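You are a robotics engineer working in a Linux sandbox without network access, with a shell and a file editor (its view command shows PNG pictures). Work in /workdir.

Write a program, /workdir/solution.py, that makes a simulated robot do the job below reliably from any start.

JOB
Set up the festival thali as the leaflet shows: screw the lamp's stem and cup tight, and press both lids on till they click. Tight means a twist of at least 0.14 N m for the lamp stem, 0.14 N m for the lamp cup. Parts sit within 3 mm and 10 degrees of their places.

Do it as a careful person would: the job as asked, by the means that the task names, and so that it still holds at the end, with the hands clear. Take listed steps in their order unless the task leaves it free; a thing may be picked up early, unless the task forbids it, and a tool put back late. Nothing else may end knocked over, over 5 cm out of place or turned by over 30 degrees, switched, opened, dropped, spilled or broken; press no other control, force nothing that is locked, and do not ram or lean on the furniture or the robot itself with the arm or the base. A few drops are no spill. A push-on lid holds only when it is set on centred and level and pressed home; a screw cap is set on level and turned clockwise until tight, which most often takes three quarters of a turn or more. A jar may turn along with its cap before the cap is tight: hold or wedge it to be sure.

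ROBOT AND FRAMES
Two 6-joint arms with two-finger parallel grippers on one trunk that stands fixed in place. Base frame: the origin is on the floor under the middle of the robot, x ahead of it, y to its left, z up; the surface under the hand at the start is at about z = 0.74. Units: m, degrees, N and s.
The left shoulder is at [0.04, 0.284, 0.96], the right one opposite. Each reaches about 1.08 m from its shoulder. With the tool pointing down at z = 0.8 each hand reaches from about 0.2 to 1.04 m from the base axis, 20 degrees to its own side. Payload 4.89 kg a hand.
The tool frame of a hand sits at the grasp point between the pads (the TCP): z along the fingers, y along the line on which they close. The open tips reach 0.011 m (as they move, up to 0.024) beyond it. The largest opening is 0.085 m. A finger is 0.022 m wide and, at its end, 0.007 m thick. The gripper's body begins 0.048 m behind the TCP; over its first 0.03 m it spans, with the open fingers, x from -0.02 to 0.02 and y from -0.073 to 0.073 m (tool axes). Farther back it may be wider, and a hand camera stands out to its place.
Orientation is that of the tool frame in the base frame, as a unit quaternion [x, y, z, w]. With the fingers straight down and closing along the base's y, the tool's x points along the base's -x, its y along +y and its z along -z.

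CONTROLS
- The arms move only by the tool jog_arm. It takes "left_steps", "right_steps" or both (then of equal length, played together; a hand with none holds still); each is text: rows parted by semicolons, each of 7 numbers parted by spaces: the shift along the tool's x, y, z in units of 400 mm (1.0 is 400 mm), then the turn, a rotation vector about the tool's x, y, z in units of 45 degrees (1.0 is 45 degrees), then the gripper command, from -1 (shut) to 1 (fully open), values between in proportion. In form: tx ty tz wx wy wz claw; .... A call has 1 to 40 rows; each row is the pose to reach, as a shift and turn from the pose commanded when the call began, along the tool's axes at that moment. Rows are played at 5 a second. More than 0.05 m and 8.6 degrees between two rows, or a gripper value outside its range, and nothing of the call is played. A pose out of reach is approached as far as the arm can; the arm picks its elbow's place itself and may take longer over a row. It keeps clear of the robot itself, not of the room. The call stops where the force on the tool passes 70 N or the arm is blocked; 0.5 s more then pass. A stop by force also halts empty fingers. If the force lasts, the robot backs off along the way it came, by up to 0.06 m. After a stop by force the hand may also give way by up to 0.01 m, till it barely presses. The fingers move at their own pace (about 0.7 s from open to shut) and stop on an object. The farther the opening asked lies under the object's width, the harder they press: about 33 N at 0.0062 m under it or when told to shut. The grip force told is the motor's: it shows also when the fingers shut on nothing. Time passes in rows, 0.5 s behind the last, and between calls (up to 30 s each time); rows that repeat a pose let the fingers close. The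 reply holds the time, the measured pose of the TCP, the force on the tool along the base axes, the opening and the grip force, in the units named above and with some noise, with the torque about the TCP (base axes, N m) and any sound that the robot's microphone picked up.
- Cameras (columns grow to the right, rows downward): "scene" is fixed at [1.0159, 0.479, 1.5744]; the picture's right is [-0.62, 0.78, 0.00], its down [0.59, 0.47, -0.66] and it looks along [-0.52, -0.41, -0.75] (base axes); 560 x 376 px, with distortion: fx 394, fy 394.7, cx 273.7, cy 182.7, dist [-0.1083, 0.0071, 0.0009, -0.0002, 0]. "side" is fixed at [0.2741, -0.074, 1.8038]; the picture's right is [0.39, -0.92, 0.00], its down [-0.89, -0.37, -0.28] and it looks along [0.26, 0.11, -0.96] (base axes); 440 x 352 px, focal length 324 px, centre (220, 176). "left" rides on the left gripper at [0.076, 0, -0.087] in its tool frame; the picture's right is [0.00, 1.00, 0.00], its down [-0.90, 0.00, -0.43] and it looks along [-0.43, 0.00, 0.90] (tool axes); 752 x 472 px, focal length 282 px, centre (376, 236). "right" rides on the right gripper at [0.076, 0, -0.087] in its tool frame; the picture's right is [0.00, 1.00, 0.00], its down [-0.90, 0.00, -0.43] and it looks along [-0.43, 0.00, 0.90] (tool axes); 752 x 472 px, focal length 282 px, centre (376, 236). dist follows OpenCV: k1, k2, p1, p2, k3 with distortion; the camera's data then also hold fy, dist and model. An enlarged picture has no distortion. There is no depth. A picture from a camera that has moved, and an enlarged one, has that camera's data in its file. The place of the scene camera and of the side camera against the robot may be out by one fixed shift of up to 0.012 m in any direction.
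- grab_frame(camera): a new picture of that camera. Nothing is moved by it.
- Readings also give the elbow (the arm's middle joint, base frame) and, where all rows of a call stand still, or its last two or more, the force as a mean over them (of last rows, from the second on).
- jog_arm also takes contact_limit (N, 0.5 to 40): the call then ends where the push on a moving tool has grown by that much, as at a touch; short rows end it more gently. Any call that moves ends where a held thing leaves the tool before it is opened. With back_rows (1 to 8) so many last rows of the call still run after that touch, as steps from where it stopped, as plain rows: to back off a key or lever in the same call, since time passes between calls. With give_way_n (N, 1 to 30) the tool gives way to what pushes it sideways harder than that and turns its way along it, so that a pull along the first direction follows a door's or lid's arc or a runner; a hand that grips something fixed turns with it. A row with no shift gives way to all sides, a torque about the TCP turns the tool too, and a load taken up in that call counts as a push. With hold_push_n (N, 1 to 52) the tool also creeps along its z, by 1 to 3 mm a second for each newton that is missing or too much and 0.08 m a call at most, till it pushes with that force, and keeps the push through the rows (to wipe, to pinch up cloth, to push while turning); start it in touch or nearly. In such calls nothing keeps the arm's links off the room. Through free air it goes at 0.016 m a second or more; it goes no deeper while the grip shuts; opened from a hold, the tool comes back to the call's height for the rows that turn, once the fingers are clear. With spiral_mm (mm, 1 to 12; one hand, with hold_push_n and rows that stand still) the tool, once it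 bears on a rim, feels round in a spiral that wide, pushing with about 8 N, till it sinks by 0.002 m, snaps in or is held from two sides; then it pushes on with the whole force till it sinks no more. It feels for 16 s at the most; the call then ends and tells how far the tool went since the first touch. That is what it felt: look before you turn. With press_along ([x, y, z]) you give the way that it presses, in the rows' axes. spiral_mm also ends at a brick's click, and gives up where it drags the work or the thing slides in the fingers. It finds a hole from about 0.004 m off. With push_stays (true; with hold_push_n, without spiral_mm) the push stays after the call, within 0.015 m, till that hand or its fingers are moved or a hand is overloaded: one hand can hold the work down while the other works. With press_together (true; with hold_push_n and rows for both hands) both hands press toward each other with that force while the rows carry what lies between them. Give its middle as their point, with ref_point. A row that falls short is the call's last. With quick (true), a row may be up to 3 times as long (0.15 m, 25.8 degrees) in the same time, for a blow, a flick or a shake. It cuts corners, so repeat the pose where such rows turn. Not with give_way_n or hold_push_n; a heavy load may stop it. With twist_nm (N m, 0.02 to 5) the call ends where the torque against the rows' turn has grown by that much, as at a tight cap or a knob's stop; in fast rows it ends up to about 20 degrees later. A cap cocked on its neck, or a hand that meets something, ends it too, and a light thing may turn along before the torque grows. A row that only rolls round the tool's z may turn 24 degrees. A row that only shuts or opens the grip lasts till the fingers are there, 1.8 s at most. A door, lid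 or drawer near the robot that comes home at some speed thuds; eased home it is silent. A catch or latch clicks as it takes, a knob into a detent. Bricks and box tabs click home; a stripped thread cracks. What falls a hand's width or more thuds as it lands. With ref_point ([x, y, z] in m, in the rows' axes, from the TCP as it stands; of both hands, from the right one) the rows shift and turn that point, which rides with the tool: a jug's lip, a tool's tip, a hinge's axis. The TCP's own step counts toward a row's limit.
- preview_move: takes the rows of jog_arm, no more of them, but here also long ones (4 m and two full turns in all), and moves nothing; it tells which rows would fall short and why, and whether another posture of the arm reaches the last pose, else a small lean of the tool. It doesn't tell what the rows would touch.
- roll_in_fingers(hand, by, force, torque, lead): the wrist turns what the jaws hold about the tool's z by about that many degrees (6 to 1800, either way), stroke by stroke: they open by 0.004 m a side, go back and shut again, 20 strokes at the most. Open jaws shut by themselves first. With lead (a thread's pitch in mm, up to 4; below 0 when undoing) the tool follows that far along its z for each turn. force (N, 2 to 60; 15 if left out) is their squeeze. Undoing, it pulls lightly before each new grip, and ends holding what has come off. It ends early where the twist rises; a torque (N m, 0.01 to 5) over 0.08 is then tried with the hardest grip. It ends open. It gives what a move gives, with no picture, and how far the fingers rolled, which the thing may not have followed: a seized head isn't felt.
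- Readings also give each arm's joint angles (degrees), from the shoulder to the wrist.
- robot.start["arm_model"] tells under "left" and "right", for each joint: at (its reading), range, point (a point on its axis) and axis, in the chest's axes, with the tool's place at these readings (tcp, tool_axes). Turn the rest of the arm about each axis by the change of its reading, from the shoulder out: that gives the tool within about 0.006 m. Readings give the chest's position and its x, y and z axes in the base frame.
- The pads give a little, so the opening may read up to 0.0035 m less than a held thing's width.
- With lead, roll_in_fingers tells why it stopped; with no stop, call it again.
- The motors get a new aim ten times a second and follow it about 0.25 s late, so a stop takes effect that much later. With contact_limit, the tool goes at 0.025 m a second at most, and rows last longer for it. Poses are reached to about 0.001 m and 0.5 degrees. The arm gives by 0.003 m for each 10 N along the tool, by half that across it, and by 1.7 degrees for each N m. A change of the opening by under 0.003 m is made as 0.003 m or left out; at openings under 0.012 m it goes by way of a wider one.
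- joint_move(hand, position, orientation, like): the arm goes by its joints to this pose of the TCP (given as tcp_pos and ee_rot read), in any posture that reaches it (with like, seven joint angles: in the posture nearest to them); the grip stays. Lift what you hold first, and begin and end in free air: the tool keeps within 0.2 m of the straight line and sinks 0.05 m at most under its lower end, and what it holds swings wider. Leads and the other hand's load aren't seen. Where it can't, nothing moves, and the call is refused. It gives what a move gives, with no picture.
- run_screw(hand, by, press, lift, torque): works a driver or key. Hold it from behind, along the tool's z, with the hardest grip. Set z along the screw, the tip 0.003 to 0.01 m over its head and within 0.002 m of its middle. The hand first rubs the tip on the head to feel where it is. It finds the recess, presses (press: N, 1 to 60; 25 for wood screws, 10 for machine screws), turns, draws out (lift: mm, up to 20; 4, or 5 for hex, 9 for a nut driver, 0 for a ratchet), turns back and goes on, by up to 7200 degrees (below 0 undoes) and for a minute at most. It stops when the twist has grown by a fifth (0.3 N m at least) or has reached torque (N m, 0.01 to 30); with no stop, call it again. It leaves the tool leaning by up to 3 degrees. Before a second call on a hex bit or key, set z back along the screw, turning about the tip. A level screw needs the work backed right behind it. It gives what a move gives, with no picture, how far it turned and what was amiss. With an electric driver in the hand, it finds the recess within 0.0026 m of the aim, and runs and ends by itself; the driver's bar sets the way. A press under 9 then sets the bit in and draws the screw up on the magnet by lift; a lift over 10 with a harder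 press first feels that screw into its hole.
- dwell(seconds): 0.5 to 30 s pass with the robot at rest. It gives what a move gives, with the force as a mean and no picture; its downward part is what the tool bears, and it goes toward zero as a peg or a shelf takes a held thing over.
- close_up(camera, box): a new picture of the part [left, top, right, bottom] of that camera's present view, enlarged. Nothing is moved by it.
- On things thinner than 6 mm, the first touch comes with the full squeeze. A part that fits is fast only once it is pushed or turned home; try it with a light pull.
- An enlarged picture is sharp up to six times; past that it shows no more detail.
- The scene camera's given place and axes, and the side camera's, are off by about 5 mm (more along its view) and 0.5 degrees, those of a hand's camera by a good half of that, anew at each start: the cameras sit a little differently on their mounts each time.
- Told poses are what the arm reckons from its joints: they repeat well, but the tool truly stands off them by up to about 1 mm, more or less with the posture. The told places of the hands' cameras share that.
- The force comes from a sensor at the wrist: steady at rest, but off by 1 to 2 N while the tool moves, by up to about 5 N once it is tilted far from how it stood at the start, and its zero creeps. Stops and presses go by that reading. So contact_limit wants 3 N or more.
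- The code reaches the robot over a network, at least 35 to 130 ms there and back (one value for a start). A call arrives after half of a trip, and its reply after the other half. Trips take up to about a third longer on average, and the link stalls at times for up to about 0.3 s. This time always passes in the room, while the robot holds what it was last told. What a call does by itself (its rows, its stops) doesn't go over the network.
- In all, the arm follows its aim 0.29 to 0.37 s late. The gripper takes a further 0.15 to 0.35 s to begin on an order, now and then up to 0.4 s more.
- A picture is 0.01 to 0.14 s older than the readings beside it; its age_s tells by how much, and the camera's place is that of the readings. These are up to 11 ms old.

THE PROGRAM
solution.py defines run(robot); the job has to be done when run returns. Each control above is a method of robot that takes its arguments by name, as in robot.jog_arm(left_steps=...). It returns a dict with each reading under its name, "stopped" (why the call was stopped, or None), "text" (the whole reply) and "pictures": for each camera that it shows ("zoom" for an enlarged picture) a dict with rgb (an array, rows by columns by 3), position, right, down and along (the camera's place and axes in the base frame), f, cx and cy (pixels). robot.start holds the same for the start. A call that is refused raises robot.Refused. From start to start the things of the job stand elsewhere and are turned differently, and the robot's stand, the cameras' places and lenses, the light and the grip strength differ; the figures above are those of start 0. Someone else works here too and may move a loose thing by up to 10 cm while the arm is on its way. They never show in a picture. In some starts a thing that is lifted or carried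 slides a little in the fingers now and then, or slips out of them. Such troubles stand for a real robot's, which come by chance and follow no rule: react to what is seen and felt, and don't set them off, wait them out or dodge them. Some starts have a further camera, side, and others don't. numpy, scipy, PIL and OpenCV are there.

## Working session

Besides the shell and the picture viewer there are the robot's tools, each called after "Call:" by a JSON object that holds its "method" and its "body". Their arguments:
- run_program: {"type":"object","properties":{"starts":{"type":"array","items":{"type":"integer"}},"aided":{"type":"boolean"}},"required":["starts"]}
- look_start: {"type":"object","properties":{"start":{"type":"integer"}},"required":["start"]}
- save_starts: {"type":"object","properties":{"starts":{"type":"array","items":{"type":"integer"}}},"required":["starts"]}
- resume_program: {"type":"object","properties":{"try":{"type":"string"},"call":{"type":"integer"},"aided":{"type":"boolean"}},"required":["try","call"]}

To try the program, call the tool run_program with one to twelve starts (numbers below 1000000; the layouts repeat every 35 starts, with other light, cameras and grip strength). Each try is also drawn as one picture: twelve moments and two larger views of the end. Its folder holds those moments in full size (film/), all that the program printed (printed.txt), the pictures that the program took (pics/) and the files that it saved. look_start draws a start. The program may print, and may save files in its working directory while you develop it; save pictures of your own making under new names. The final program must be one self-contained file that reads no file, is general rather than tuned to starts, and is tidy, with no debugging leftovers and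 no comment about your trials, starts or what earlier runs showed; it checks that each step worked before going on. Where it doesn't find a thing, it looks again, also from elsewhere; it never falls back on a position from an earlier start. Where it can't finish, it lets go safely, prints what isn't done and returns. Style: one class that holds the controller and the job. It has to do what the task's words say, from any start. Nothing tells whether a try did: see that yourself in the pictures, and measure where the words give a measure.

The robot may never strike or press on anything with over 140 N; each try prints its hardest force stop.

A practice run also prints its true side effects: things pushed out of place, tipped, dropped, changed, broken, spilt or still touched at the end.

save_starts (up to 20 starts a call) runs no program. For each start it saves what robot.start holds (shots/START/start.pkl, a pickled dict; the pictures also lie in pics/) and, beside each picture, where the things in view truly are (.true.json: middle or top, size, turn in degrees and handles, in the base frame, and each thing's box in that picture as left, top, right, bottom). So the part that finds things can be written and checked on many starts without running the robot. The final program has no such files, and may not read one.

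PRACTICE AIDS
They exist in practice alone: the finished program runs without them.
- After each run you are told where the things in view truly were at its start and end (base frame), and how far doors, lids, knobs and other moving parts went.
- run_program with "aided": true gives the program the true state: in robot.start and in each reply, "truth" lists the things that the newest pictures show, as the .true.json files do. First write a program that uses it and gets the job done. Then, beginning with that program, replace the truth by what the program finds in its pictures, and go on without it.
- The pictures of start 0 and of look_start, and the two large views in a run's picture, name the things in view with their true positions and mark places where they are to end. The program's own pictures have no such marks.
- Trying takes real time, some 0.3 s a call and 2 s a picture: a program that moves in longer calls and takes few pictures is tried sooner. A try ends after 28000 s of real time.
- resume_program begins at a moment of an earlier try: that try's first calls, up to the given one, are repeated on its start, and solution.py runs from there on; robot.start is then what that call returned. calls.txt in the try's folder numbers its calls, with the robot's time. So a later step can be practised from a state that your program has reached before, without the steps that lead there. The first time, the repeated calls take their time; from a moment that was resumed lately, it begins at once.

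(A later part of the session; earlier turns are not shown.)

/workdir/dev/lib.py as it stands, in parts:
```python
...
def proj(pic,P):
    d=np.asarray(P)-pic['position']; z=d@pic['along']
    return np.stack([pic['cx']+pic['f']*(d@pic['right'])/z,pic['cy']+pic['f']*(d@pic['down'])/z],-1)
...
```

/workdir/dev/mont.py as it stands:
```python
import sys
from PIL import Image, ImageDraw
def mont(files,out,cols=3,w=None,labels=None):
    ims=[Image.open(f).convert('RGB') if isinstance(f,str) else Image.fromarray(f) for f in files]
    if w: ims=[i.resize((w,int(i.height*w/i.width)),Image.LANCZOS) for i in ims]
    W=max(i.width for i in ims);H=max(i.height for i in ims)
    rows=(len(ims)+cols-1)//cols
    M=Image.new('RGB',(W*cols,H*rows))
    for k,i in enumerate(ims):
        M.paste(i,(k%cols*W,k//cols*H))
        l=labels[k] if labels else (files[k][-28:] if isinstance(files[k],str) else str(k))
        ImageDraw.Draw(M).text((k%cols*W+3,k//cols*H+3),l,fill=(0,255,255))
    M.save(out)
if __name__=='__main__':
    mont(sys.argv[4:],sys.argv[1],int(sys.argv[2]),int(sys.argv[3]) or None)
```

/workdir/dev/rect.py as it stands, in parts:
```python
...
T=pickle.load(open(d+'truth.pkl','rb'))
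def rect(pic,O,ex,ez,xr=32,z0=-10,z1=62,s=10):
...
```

Call:
{"method": "run_program", "body": {"starts": [37,38,44,45,63,69], "aided": true}}

```text
start 37: the program ran to its end; ended at 75 s after 65 calls; force stops 0; side effects: none; picture: runs/007_start37/film.png
truly, at the start (base frame, m): tea light middle [0.377, -0.43, 0.748], turned -114.0 degrees; powder pot middle [0.528, -0.265, 0.765], turned -123.0 degrees; rice pot middle [0.35, 0.414, 0.761], turned -99.0 degrees; copper urn middle [0.707, -0.248, 0.773], turned -100.0 degrees; leaf crown middle [0.343, 0.344, 0.762], turned -94.0 degrees; model coconut middle [0.541, -0.187, 0.775], turned -116.0 degrees; hand bell middle [0.61, -0.353, 0.787], turned 78.0 degrees; sweet bowl middle [0.441, 0.226, 0.76], turned 63.0 degrees; laddoo sweet middle [0.43, -0.305, 0.767], turned 139.0 degrees; lamp stem middle [0.447, 0.296, 0.764], turned -171.0 degrees; lamp cup middle [0.525, 0.305, 0.758], turned -90.0 degrees; powder pot lid middle [0.636, 0.335, 0.762], turned -93.0 degrees; rice pot lid middle [0.638, -0.157, 0.762], turned -4.0 degrees; thali plate middle [0.535, 0.02, 0.757], turned -90.0 degrees; green project board middle [0.525, 0.02, 0.744], turned -90.0 degrees; thali leaflet middle [0.868, 0.051, 0.873], turned -91.0 degrees
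truly, at the end (base frame, m): tea light middle [0.377, -0.43, 0.748], turned -114.0 degrees; powder pot middle [0.528, -0.265, 0.765], turned -123.0 degrees; rice pot middle [0.35, 0.414, 0.761], turned -99.0 degrees; copper urn middle [0.707, -0.248, 0.773], turned -100.0 degrees; leaf crown middle [0.343, 0.344, 0.762], turned -94.0 degrees; model coconut middle [0.541, -0.187, 0.775], turned -116.0 degrees; hand bell middle [0.61, -0.353, 0.787], turned 78.0 degrees; sweet bowl middle [0.441, 0.226, 0.76], turned 63.0 degrees; laddoo sweet middle [0.43, -0.305, 0.767], turned 139.0 degrees; lamp stem middle [0.447, 0.296, 0.764], turned -171.0 degrees; lamp cup middle [0.525, 0.305, 0.758], turned -90.0 degrees; powder pot lid middle [0.636, 0.335, 0.762], turned -93.0 degrees; rice pot lid middle [0.638, -0.157, 0.762], turned -4.0 degrees

start 38: the program ran to its end; ended at 71 s after 65 calls; force stops 0; side effects: none; picture: runs/007_start38/film.png
truly, at the start (base frame, m): tea light middle [0.455, -0.238, 0.754], turned 138.0 degrees; powder pot middle [0.587, -0.248, 0.765], turned -7.0 degrees; rice pot middle [0.603, 0.478, 0.763], turned -9.0 degrees; copper urn middle [0.525, -0.372, 0.769], turned 28.0 degrees; leaf crown middle [0.5, 0.44, 0.771], turned 60.0 degrees; model coconut middle [0.831, -0.268, 0.757], turned 89.0 degrees; hand bell middle [0.707, -0.396, 0.778], turned -3.0 degrees; sweet bowl middle [0.625, 0.27, 0.76], turned -90.0 degrees; laddoo sweet middle [0.66, -0.164, 0.767], turned 162.0 degrees; lamp stem middle [0.697, 0.282, 0.764], turned -31.0 degrees; lamp cup middle [0.712, 0.379, 0.758], turned 118.0 degrees; powder pot lid middle [0.722, 0.458, 0.762], turned -42.0 degrees; rice pot lid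 middle [0.451, -0.095, 0.758], turned 84.0 degrees; thali plate middle [0.635, 0.07, 0.757], turned -90.0 degrees; green project board middle [0.625, 0.07, 0.744], turned -90.0 degrees; thali leaflet middle [0.938, 0.007, 0.873], turned -80.0 degrees
truly, at the end (base frame, m): tea light middle [0.455, -0.238, 0.754], turned 138.0 degrees; powder pot middle [0.587, -0.248, 0.765], turned -7.0 degrees; rice pot middle [0.603, 0.478, 0.763], turned -9.0 degrees; copper urn middle [0.525, -0.372, 0.769], turned 28.0 degrees; leaf crown middle [0.5, 0.44, 0.771], turned 60.0 degrees; model coconut middle [0.831, -0.268, 0.757], turned 89.0 degrees; hand bell middle [0.707, -0.396, 0.778], turned -3.0 degrees; sweet bowl middle [0.625, 0.27, 0.76], turned -90.0 degrees; laddoo sweet middle [0.66, -0.164, 0.767], turned 162.0 degrees; lamp stem middle [0.697, 0.282, 0.764], turned -31.0 degrees; lamp cup middle [0.712, 0.379, 0.758], turned 118.0 degrees; powder pot lid middle [0.722, 0.458, 0.762], turned -42.0 degrees; rice pot lid middle [0.451, -0.095, 0.758], turned 84.0 degrees

start 44: the program ran to its end; ended at 74 s after 65 calls; force stops 0; side effects: none; picture: runs/007_start44/film.png
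truly, at the start (base frame, m): tea light middle [0.674, -0.445, 0.753], turned -25.0 degrees; powder pot middle [0.509, -0.303, 0.765], turned 66.0 degrees; rice pot middle [0.774, 0.223, 0.765], turned -55.0 degrees; copper urn middle [0.536, -0.396, 0.778], turned -42.0 degrees; leaf crown middle [0.73, 0.34, 0.771], turned 118.0 degrees; model coconut middle [0.552, -0.236, 0.775], turned -25.0 degrees; hand bell middle [0.623, -0.224, 0.787], turned -4.0 degrees; sweet bowl middle [0.47, 0.366, 0.76], turned -97.0 degrees; laddoo sweet middle [0.835, -0.32, 0.758], turned -90.0 degrees; lamp stem middle [0.539, 0.393, 0.755], turned -159.0 degrees; lamp cup middle [0.598, 0.177, 0.758], turned -177.0 degrees; powder pot lid middle [0.533, 0.281, 0.762], turned 8.0 degrees; rice pot lid middle [0.529, -0.51, 0.753], turned 167.0 degrees; thali plate middle [0.635, -0.03, 0.757], turned -90.0 degrees; green project board middle [0.625, -0.03, 0.744], turned -90.0 degrees; thali leaflet middle [0.946, -0.033, 0.873], turned -95.0 degrees
truly, at the end (base frame, m): tea light middle [0.674, -0.445, 0.753], turned -25.0 degrees; powder pot middle [0.509, -0.303, 0.765], turned 66.0 degrees; rice pot middle [0.774, 0.223, 0.765], turned -55.0 degrees; copper urn middle [0.536, -0.396, 0.778], turned -42.0 degrees; leaf crown middle [0.73, 0.34, 0.771], turned 118.0 degrees; model coconut middle [0.552, -0.236, 0.775], turned -25.0 degrees; hand bell middle [0.623, -0.224, 0.787], turned -4.0 degrees; sweet bowl middle [0.47, 0.366, 0.76], turned -97.0 degrees; laddoo sweet middle [0.835, -0.32, 0.758], turned -90.0 degrees; lamp stem middle [0.539, 0.393, 0.755], turned -159.0 degrees; lamp cup middle [0.598, 0.177, 0.758], turned -177.0 degrees; powder pot lid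 middle [0.533, 0.281, 0.762], turned 8.0 degrees; rice pot lid middle [0.529, -0.51, 0.753], turned 167.0 degrees

start 45: the program ran to its end; ended at 67 s after 65 calls; force stops 0; side effects: none; picture: runs/007_start45/film.png
truly, at the start (base frame, m): tea light middle [0.402, -0.077, 0.753], turned 90.0 degrees; powder pot middle [0.589, -0.183, 0.765], turned -139.0 degrees; rice pot middle [0.576, 0.517, 0.756], turned -163.0 degrees; copper urn middle [0.705, -0.24, 0.778], turned -65.0 degrees; leaf crown middle [0.75, 0.329, 0.765], turned 168.0 degrees; model coconut middle [0.425, -0.365, 0.775], turned -114.0 degrees; hand bell middle [0.435, -0.273, 0.787], turned 163.0 degrees; sweet bowl middle [0.647, 0.35, 0.76], turned 106.0 degrees; laddoo sweet middle [0.524, -0.445, 0.758], turned -123.0 degrees; lamp stem middle [0.578, 0.237, 0.764], turned -157.0 degrees; lamp cup middle [0.449, 0.297, 0.758], turned 155.0 degrees; powder pot lid middle [0.728, 0.246, 0.762], turned 173.0 degrees; rice pot lid middle [0.673, -0.387, 0.76], turned -51.0 degrees; thali plate middle [0.585, 0.02, 0.757], turned -90.0 degrees; green project board middle [0.575, 0.02, 0.744], turned -90.0 degrees; thali leaflet middle [0.908, -0.034, 0.873], turned -74.0 degrees
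truly, at the end (base frame, m): tea light middle [0.402, -0.077, 0.753], turned 90.0 degrees; powder pot middle [0.589, -0.183, 0.765], turned -139.0 degrees; rice pot middle [0.576, 0.517, 0.756], turned -163.0 degrees; copper urn middle [0.705, -0.24, 0.778], turned -65.0 degrees; leaf crown middle [0.75, 0.329, 0.765], turned 168.0 degrees; model coconut middle [0.425, -0.365, 0.775], turned -114.0 degrees; hand bell middle [0.435, -0.273, 0.787], turned 163.0 degrees; sweet bowl middle [0.647, 0.35, 0.76], turned 106.0 degrees; laddoo sweet middle [0.524, -0.445, 0.758], turned -123.0 degrees; lamp stem middle [0.578, 0.237, 0.764], turned -157.0 degrees; lamp cup middle [0.449, 0.297, 0.758], turned 155.0 degrees; powder pot lid middle [0.728, 0.246, 0.762], turned 173.0 degrees; rice pot lid middle [0.673, -0.387, 0.76], turned -51.0 degrees

start 63: the program ran to its end; ended at 68 s after 65 calls; force stops 0; side effects: none; picture: runs/007_start63/film.png
truly, at the start (base frame, m): tea light middle [0.395, -0.11, 0.748], turned -117.0 degrees; powder pot middle [0.676, -0.391, 0.756], turned 99.0 degrees; rice pot middle [0.679, 0.283, 0.765], turned -41.0 degrees; copper urn middle [0.813, -0.196, 0.769], turned -85.0 degrees; leaf crown middle [0.758, 0.403, 0.761], turned -67.0 degrees; model coconut middle [0.686, -0.275, 0.775], turned -176.0 degrees; hand bell middle [0.391, -0.188, 0.782], turned -90.0 degrees; sweet bowl middle [0.409, 0.421, 0.759], turned -83.0 degrees; laddoo sweet middle [0.452, -0.257, 0.767], turned 163.0 degrees; lamp stem middle [0.596, 0.31, 0.764], turned 72.0 degrees; lamp cup middle [0.404, 0.264, 0.754], turned -167.0 degrees; powder pot lid middle [0.654, 0.408, 0.762], turned 146.0 degrees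; rice pot lid middle [0.609, -0.387, 0.753], turned 1.0 degrees; thali plate middle [0.585, 0.07, 0.757], turned -90.0 degrees; thali leaflet middle [0.882, 0.096, 0.873], turned -94.0 degrees; green project board middle [0.575, 0.07, 0.744], turned -90.0 degrees
truly, at the end (base frame, m): tea light middle [0.395, -0.11, 0.748], turned -117.0 degrees; powder pot middle [0.676, -0.391, 0.756], turned 99.0 degrees; rice pot middle [0.679, 0.283, 0.765], turned -41.0 degrees; copper urn middle [0.813, -0.196, 0.769], turned -85.0 degrees; leaf crown middle [0.758, 0.403, 0.761], turned -67.0 degrees; model coconut middle [0.686, -0.275, 0.775], turned -176.0 degrees; hand bell middle [0.391, -0.188, 0.782], turned -90.0 degrees; sweet bowl middle [0.409, 0.421, 0.759], turned -83.0 degrees; laddoo sweet middle [0.452, -0.257, 0.767], turned 163.0 degrees; lamp stem middle [0.596, 0.31, 0.764], turned 72.0 degrees; lamp cup middle [0.404, 0.264, 0.754], turned -167.0 degrees; powder pot lid middle [0.654, 0.408, 0.762], turned 146.0 degrees; rice pot lid middle [0.609, -0.387, 0.753], turned 1.0 degrees

start 69: the program ran to its end; ended at 69 s after 65 calls; force stops 0; side effects: none; picture: runs/007_start69/film.png
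truly, at the start (base frame, m): tea light middle [0.559, -0.076, 0.757], turned -96.0 degrees; powder pot middle [0.401, -0.25, 0.761], turned -104.0 degrees; rice pot middle [0.68, 0.356, 0.765], turned 171.0 degrees; copper urn middle [0.657, -0.151, 0.778], turned 43.0 degrees; leaf crown middle [0.484, 0.581, 0.762], turned 34.0 degrees; model coconut middle [0.557, -0.211, 0.775], turned -87.0 degrees; hand bell middle [0.491, -0.343, 0.753], turned -47.0 degrees; sweet bowl middle [0.637, 0.571, 0.751], turned 179.0 degrees; laddoo sweet middle [0.478, -0.19, 0.767], turned -52.0 degrees; lamp stem middle [0.571, 0.299, 0.764], turned 1.0 degrees; lamp cup middle [0.731, 0.44, 0.758], turned 51.0 degrees; powder pot lid middle [0.405, 0.438, 0.759], turned -148.0 degrees; rice pot lid middle [0.641, -0.274, 0.762], turned 168.0 degrees; thali plate middle [0.585, 0.12, 0.757], turned -90.0 degrees; green project board middle [0.575, 0.12, 0.744], turned -90.0 degrees; thali leaflet middle [0.879, 0.068, 0.873], turned -97.0 degrees
truly, at the end (base frame, m): tea light middle [0.559, -0.076, 0.757], turned -96.0 degrees; powder pot middle [0.401, -0.25, 0.761], turned -104.0 degrees; rice pot middle [0.68, 0.356, 0.765], turned 171.0 degrees; copper urn middle [0.619, -0.097, 0.778], turned 45.0 degrees; leaf crown middle [0.484, 0.581, 0.762], turned 34.0 degrees; model coconut middle [0.557, -0.211, 0.775], turned -87.0 degrees; hand bell middle [0.491, -0.343, 0.753], turned -47.0 degrees; sweet bowl middle [0.637, 0.571, 0.751], turned 179.0 degrees; laddoo sweet middle [0.478, -0.19, 0.767], turned -52.0 degrees; lamp stem middle [0.571, 0.299, 0.764], turned 1.0 degrees; lamp cup middle [0.731, 0.44, 0.758], turned 51.0 degrees; powder pot lid middle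 [0.405, 0.438, 0.759], turned -148.0 degrees; rice pot lid middle [0.641, -0.274, 0.762], turned 168.0 degrees
```

```bash
cd /workdir; ls runs; df -h . | tail -1; du -sh runs
```

```text
003_start0
004_start0
005_start21
006_start21
007_start37
007_start38
007_start44
007_start45
007_start63
007_start69
/dev/vda        252G  2.0G   80G   3% /
412M	runs
```

```bash
cd /workdir; ls runs/007_start37; cat > dev/data.py <<'E'
import pickle,cv2,glob,numpy as np
def load(d):
    D=pickle.load(open(d+'/data.pkl','rb'))
    for k,p in D.items():
        if k not in('truth','arm_model'): p['rgb']=cv2.imdecode(p['rgb'],1)
    return D
def dirs(): return sorted(x[:-9] for x in glob.glob('/workdir/runs/*/data.pkl'))
E
python3 - <<'E'
import sys; sys.path.insert(0,'/workdir/dev')
from data import *; from mont import mont
ims=[]
for d in dirs()[:4]:
    D=load(d); ims+=[D[k]['rgb'] for k in ('left_survey','right_survey','leaflet')]
mont(ims,'/tmp/m.png',3,630)
E
```

```text
calls.txt
data.pkl
film
film.png
pics
printed.txt
solution.py
```

View /tmp/m.png

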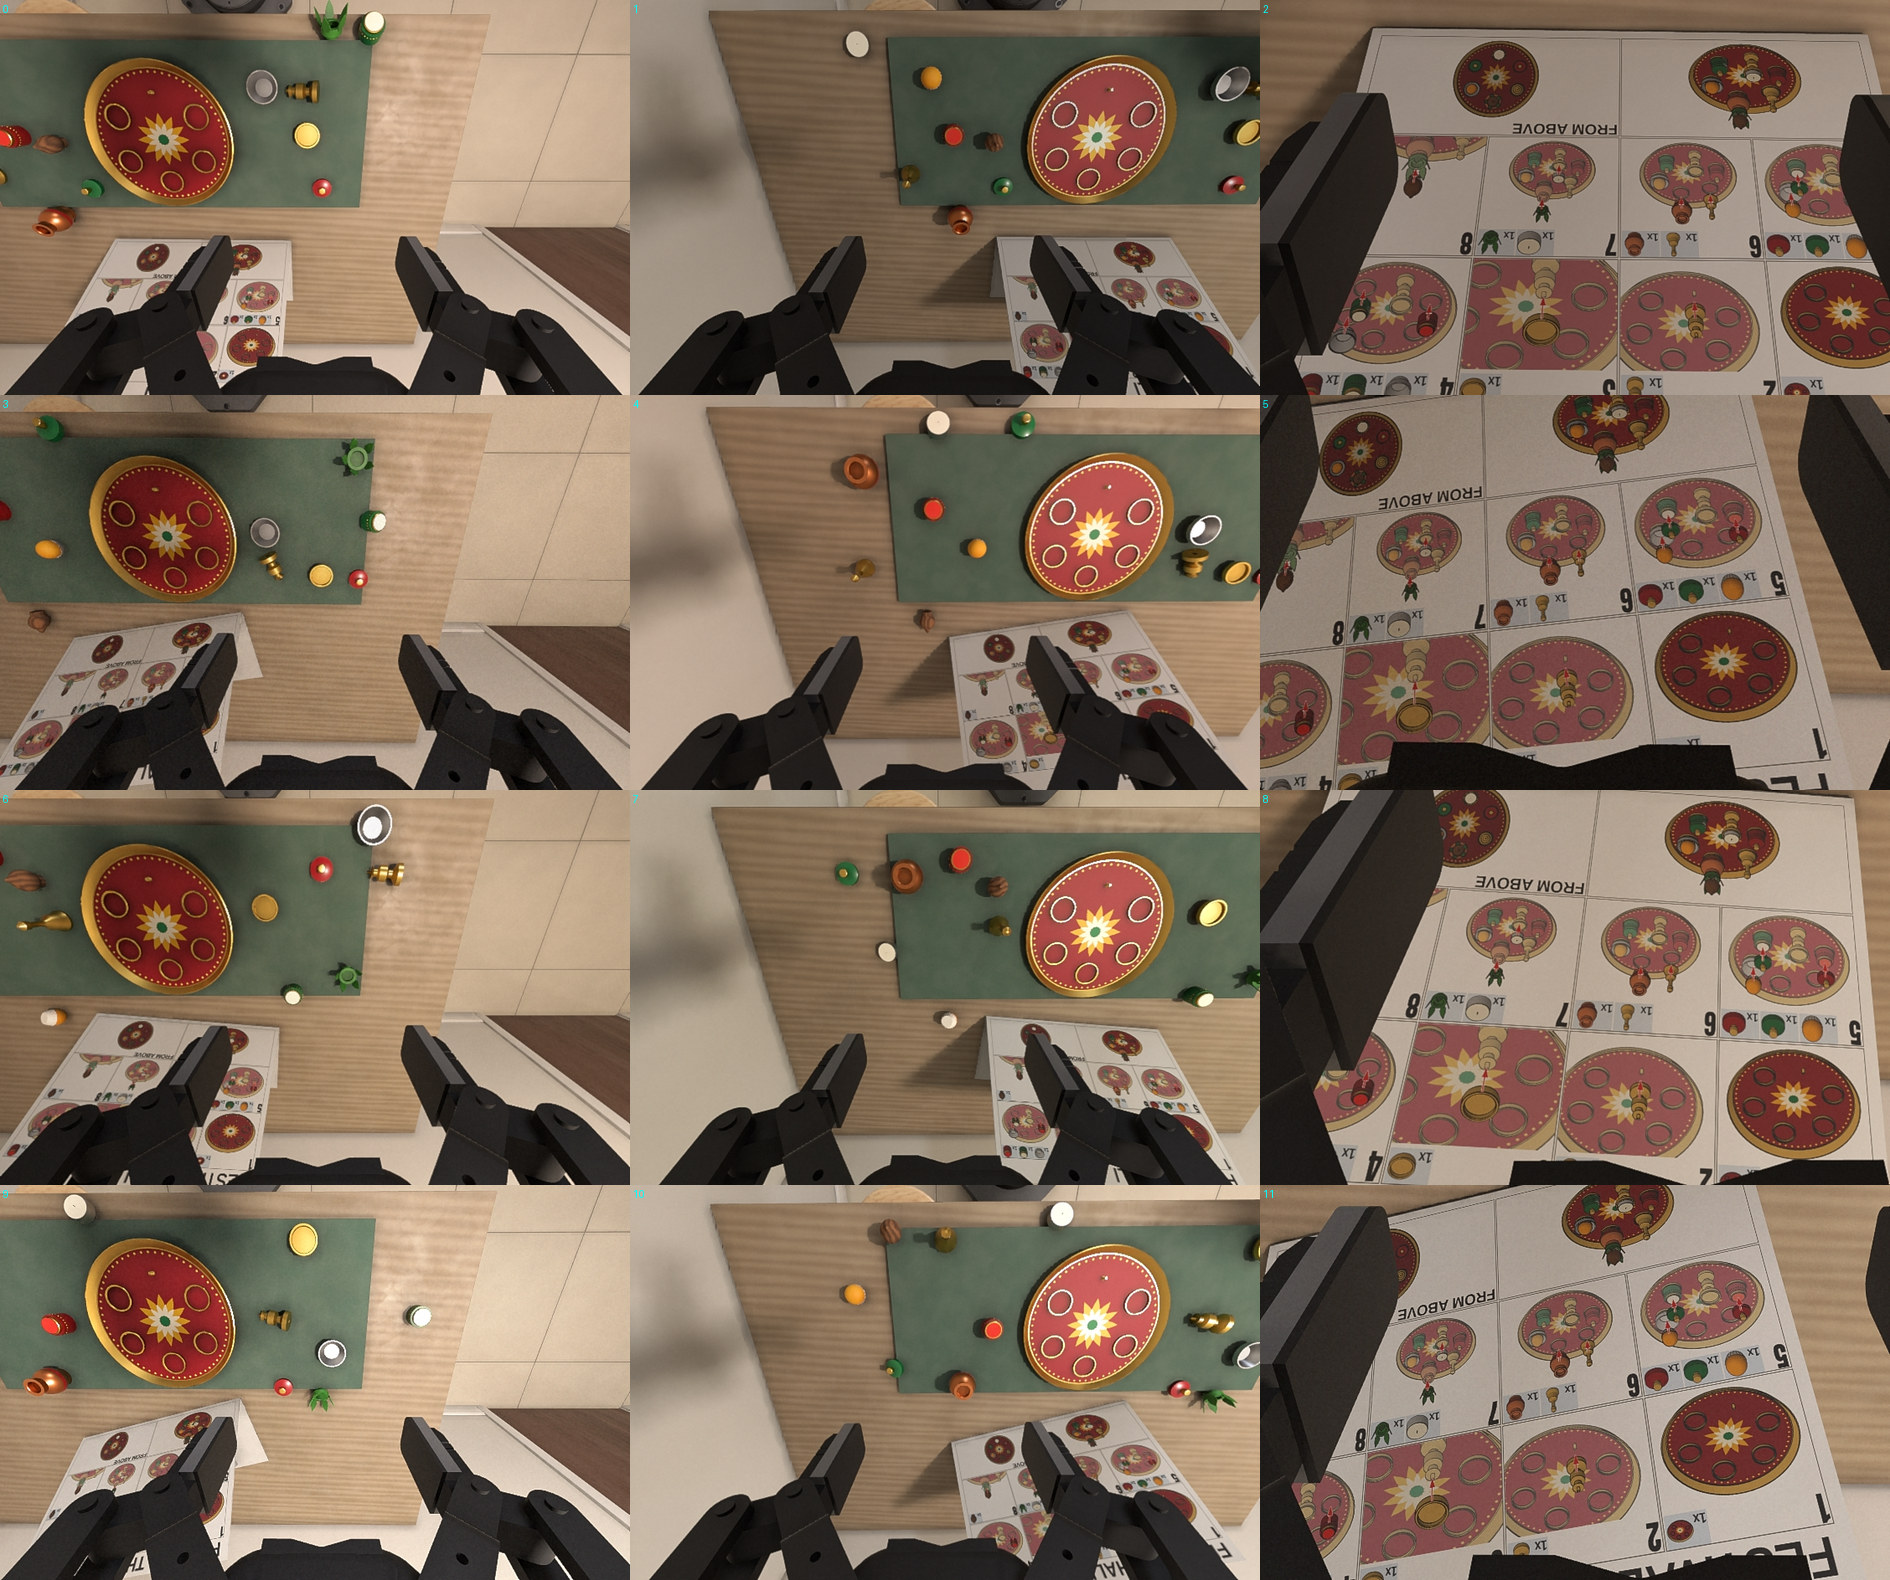

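```bash
cd /workdir
python3 - <<'E'
import sys; sys.path.insert(0,'/workdir/dev')
from data import *; from lib import proj
from scipy.spatial.transform import Rotation as Rot
M={'left':[], 'right':[]}
for d in dirs():
    D=load(d)
    for k,p in D.items():
        if k in('truth','arm_model'): continue
        t,R=p['own']; Rc=np.stack([p['right'],p['down'],p['along']],1)
        M[p['hand']].append(np.r_[R.T@(p['position']-t),(R.T@Rc)[:,2],(R.T@Rc)[:,0]])
for h in M: print(h,np.round(np.mean(M[h],0),5),np.round(np.std(M[h],0),5))
D=load(dirs()[0]); p=D['left_cal0']; C=np.array(D['truth']['thali plate']['centre']); print(p['f'],p['cx'],p['cy'])
xs=np.arange(-150,150,.3)*1e-3
P=np.stack(np.broadcast_arrays(C[0]-xs[:,None],C[1]-xs[None,:],0.753),-1)
uv=proj(p,P).astype(np.float32); im=cv2.remap(p['rgb'],uv[...,0]-.5,uv[...,1]-.5,cv2.INTER_CUBIC)
n=D['near_lamp stem']; 
import pickle
q=pickle.load(open('runs/005_start21/lamp_stem_85.pkl','rb')); c=np.array([0.586,0.394,0.764]); a=np.radians(-113)
ez=np.array([np.cos(a),np.sin(a),0]); 
from rect import rect
ez=np.array([-0.42,-0.907,0]); ex=np.cross(ez,[0,0,1]); ez=ez*np.cos(np.radians(9.3))+np.array([0,0,-np.sin(np.radians(9.3))])
r=rect(q,c-ez*.03,ex,ez,xr=28,z0=-10,z1=70,s=12)
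r=np.pad(r,((0,40),(0,0),(0,0)))
cv2.imwrite('/tmp/m.png',np.hstack([im,r])[...,::-1])
E
```

```text
left [ 7.6820e-02  4.5000e-04 -8.6180e-02 -4.3006e-01  7.2000e-04  9.0279e-01
 -8.0000e-05  1.0000e+00 -8.5000e-04] [2.20e-04 1.70e-04 1.70e-04 1.12e-03 1.10e-03 5.40e-04 1.22e-03 3.00e-05
 1.28e-03]
right [ 7.6760e-02 -2.1000e-04 -8.6030e-02 -4.2966e-01 -9.0000e-05  9.0299e-01
  1.0000e-05  1.0000e+00  1.0000e-04] [2.00e-04 3.30e-04 1.80e-04 1.46e-03 1.52e-03 7.00e-04 1.18e-03 3.00e-05
 1.32e-03]
520.8 377.8 396.4
```

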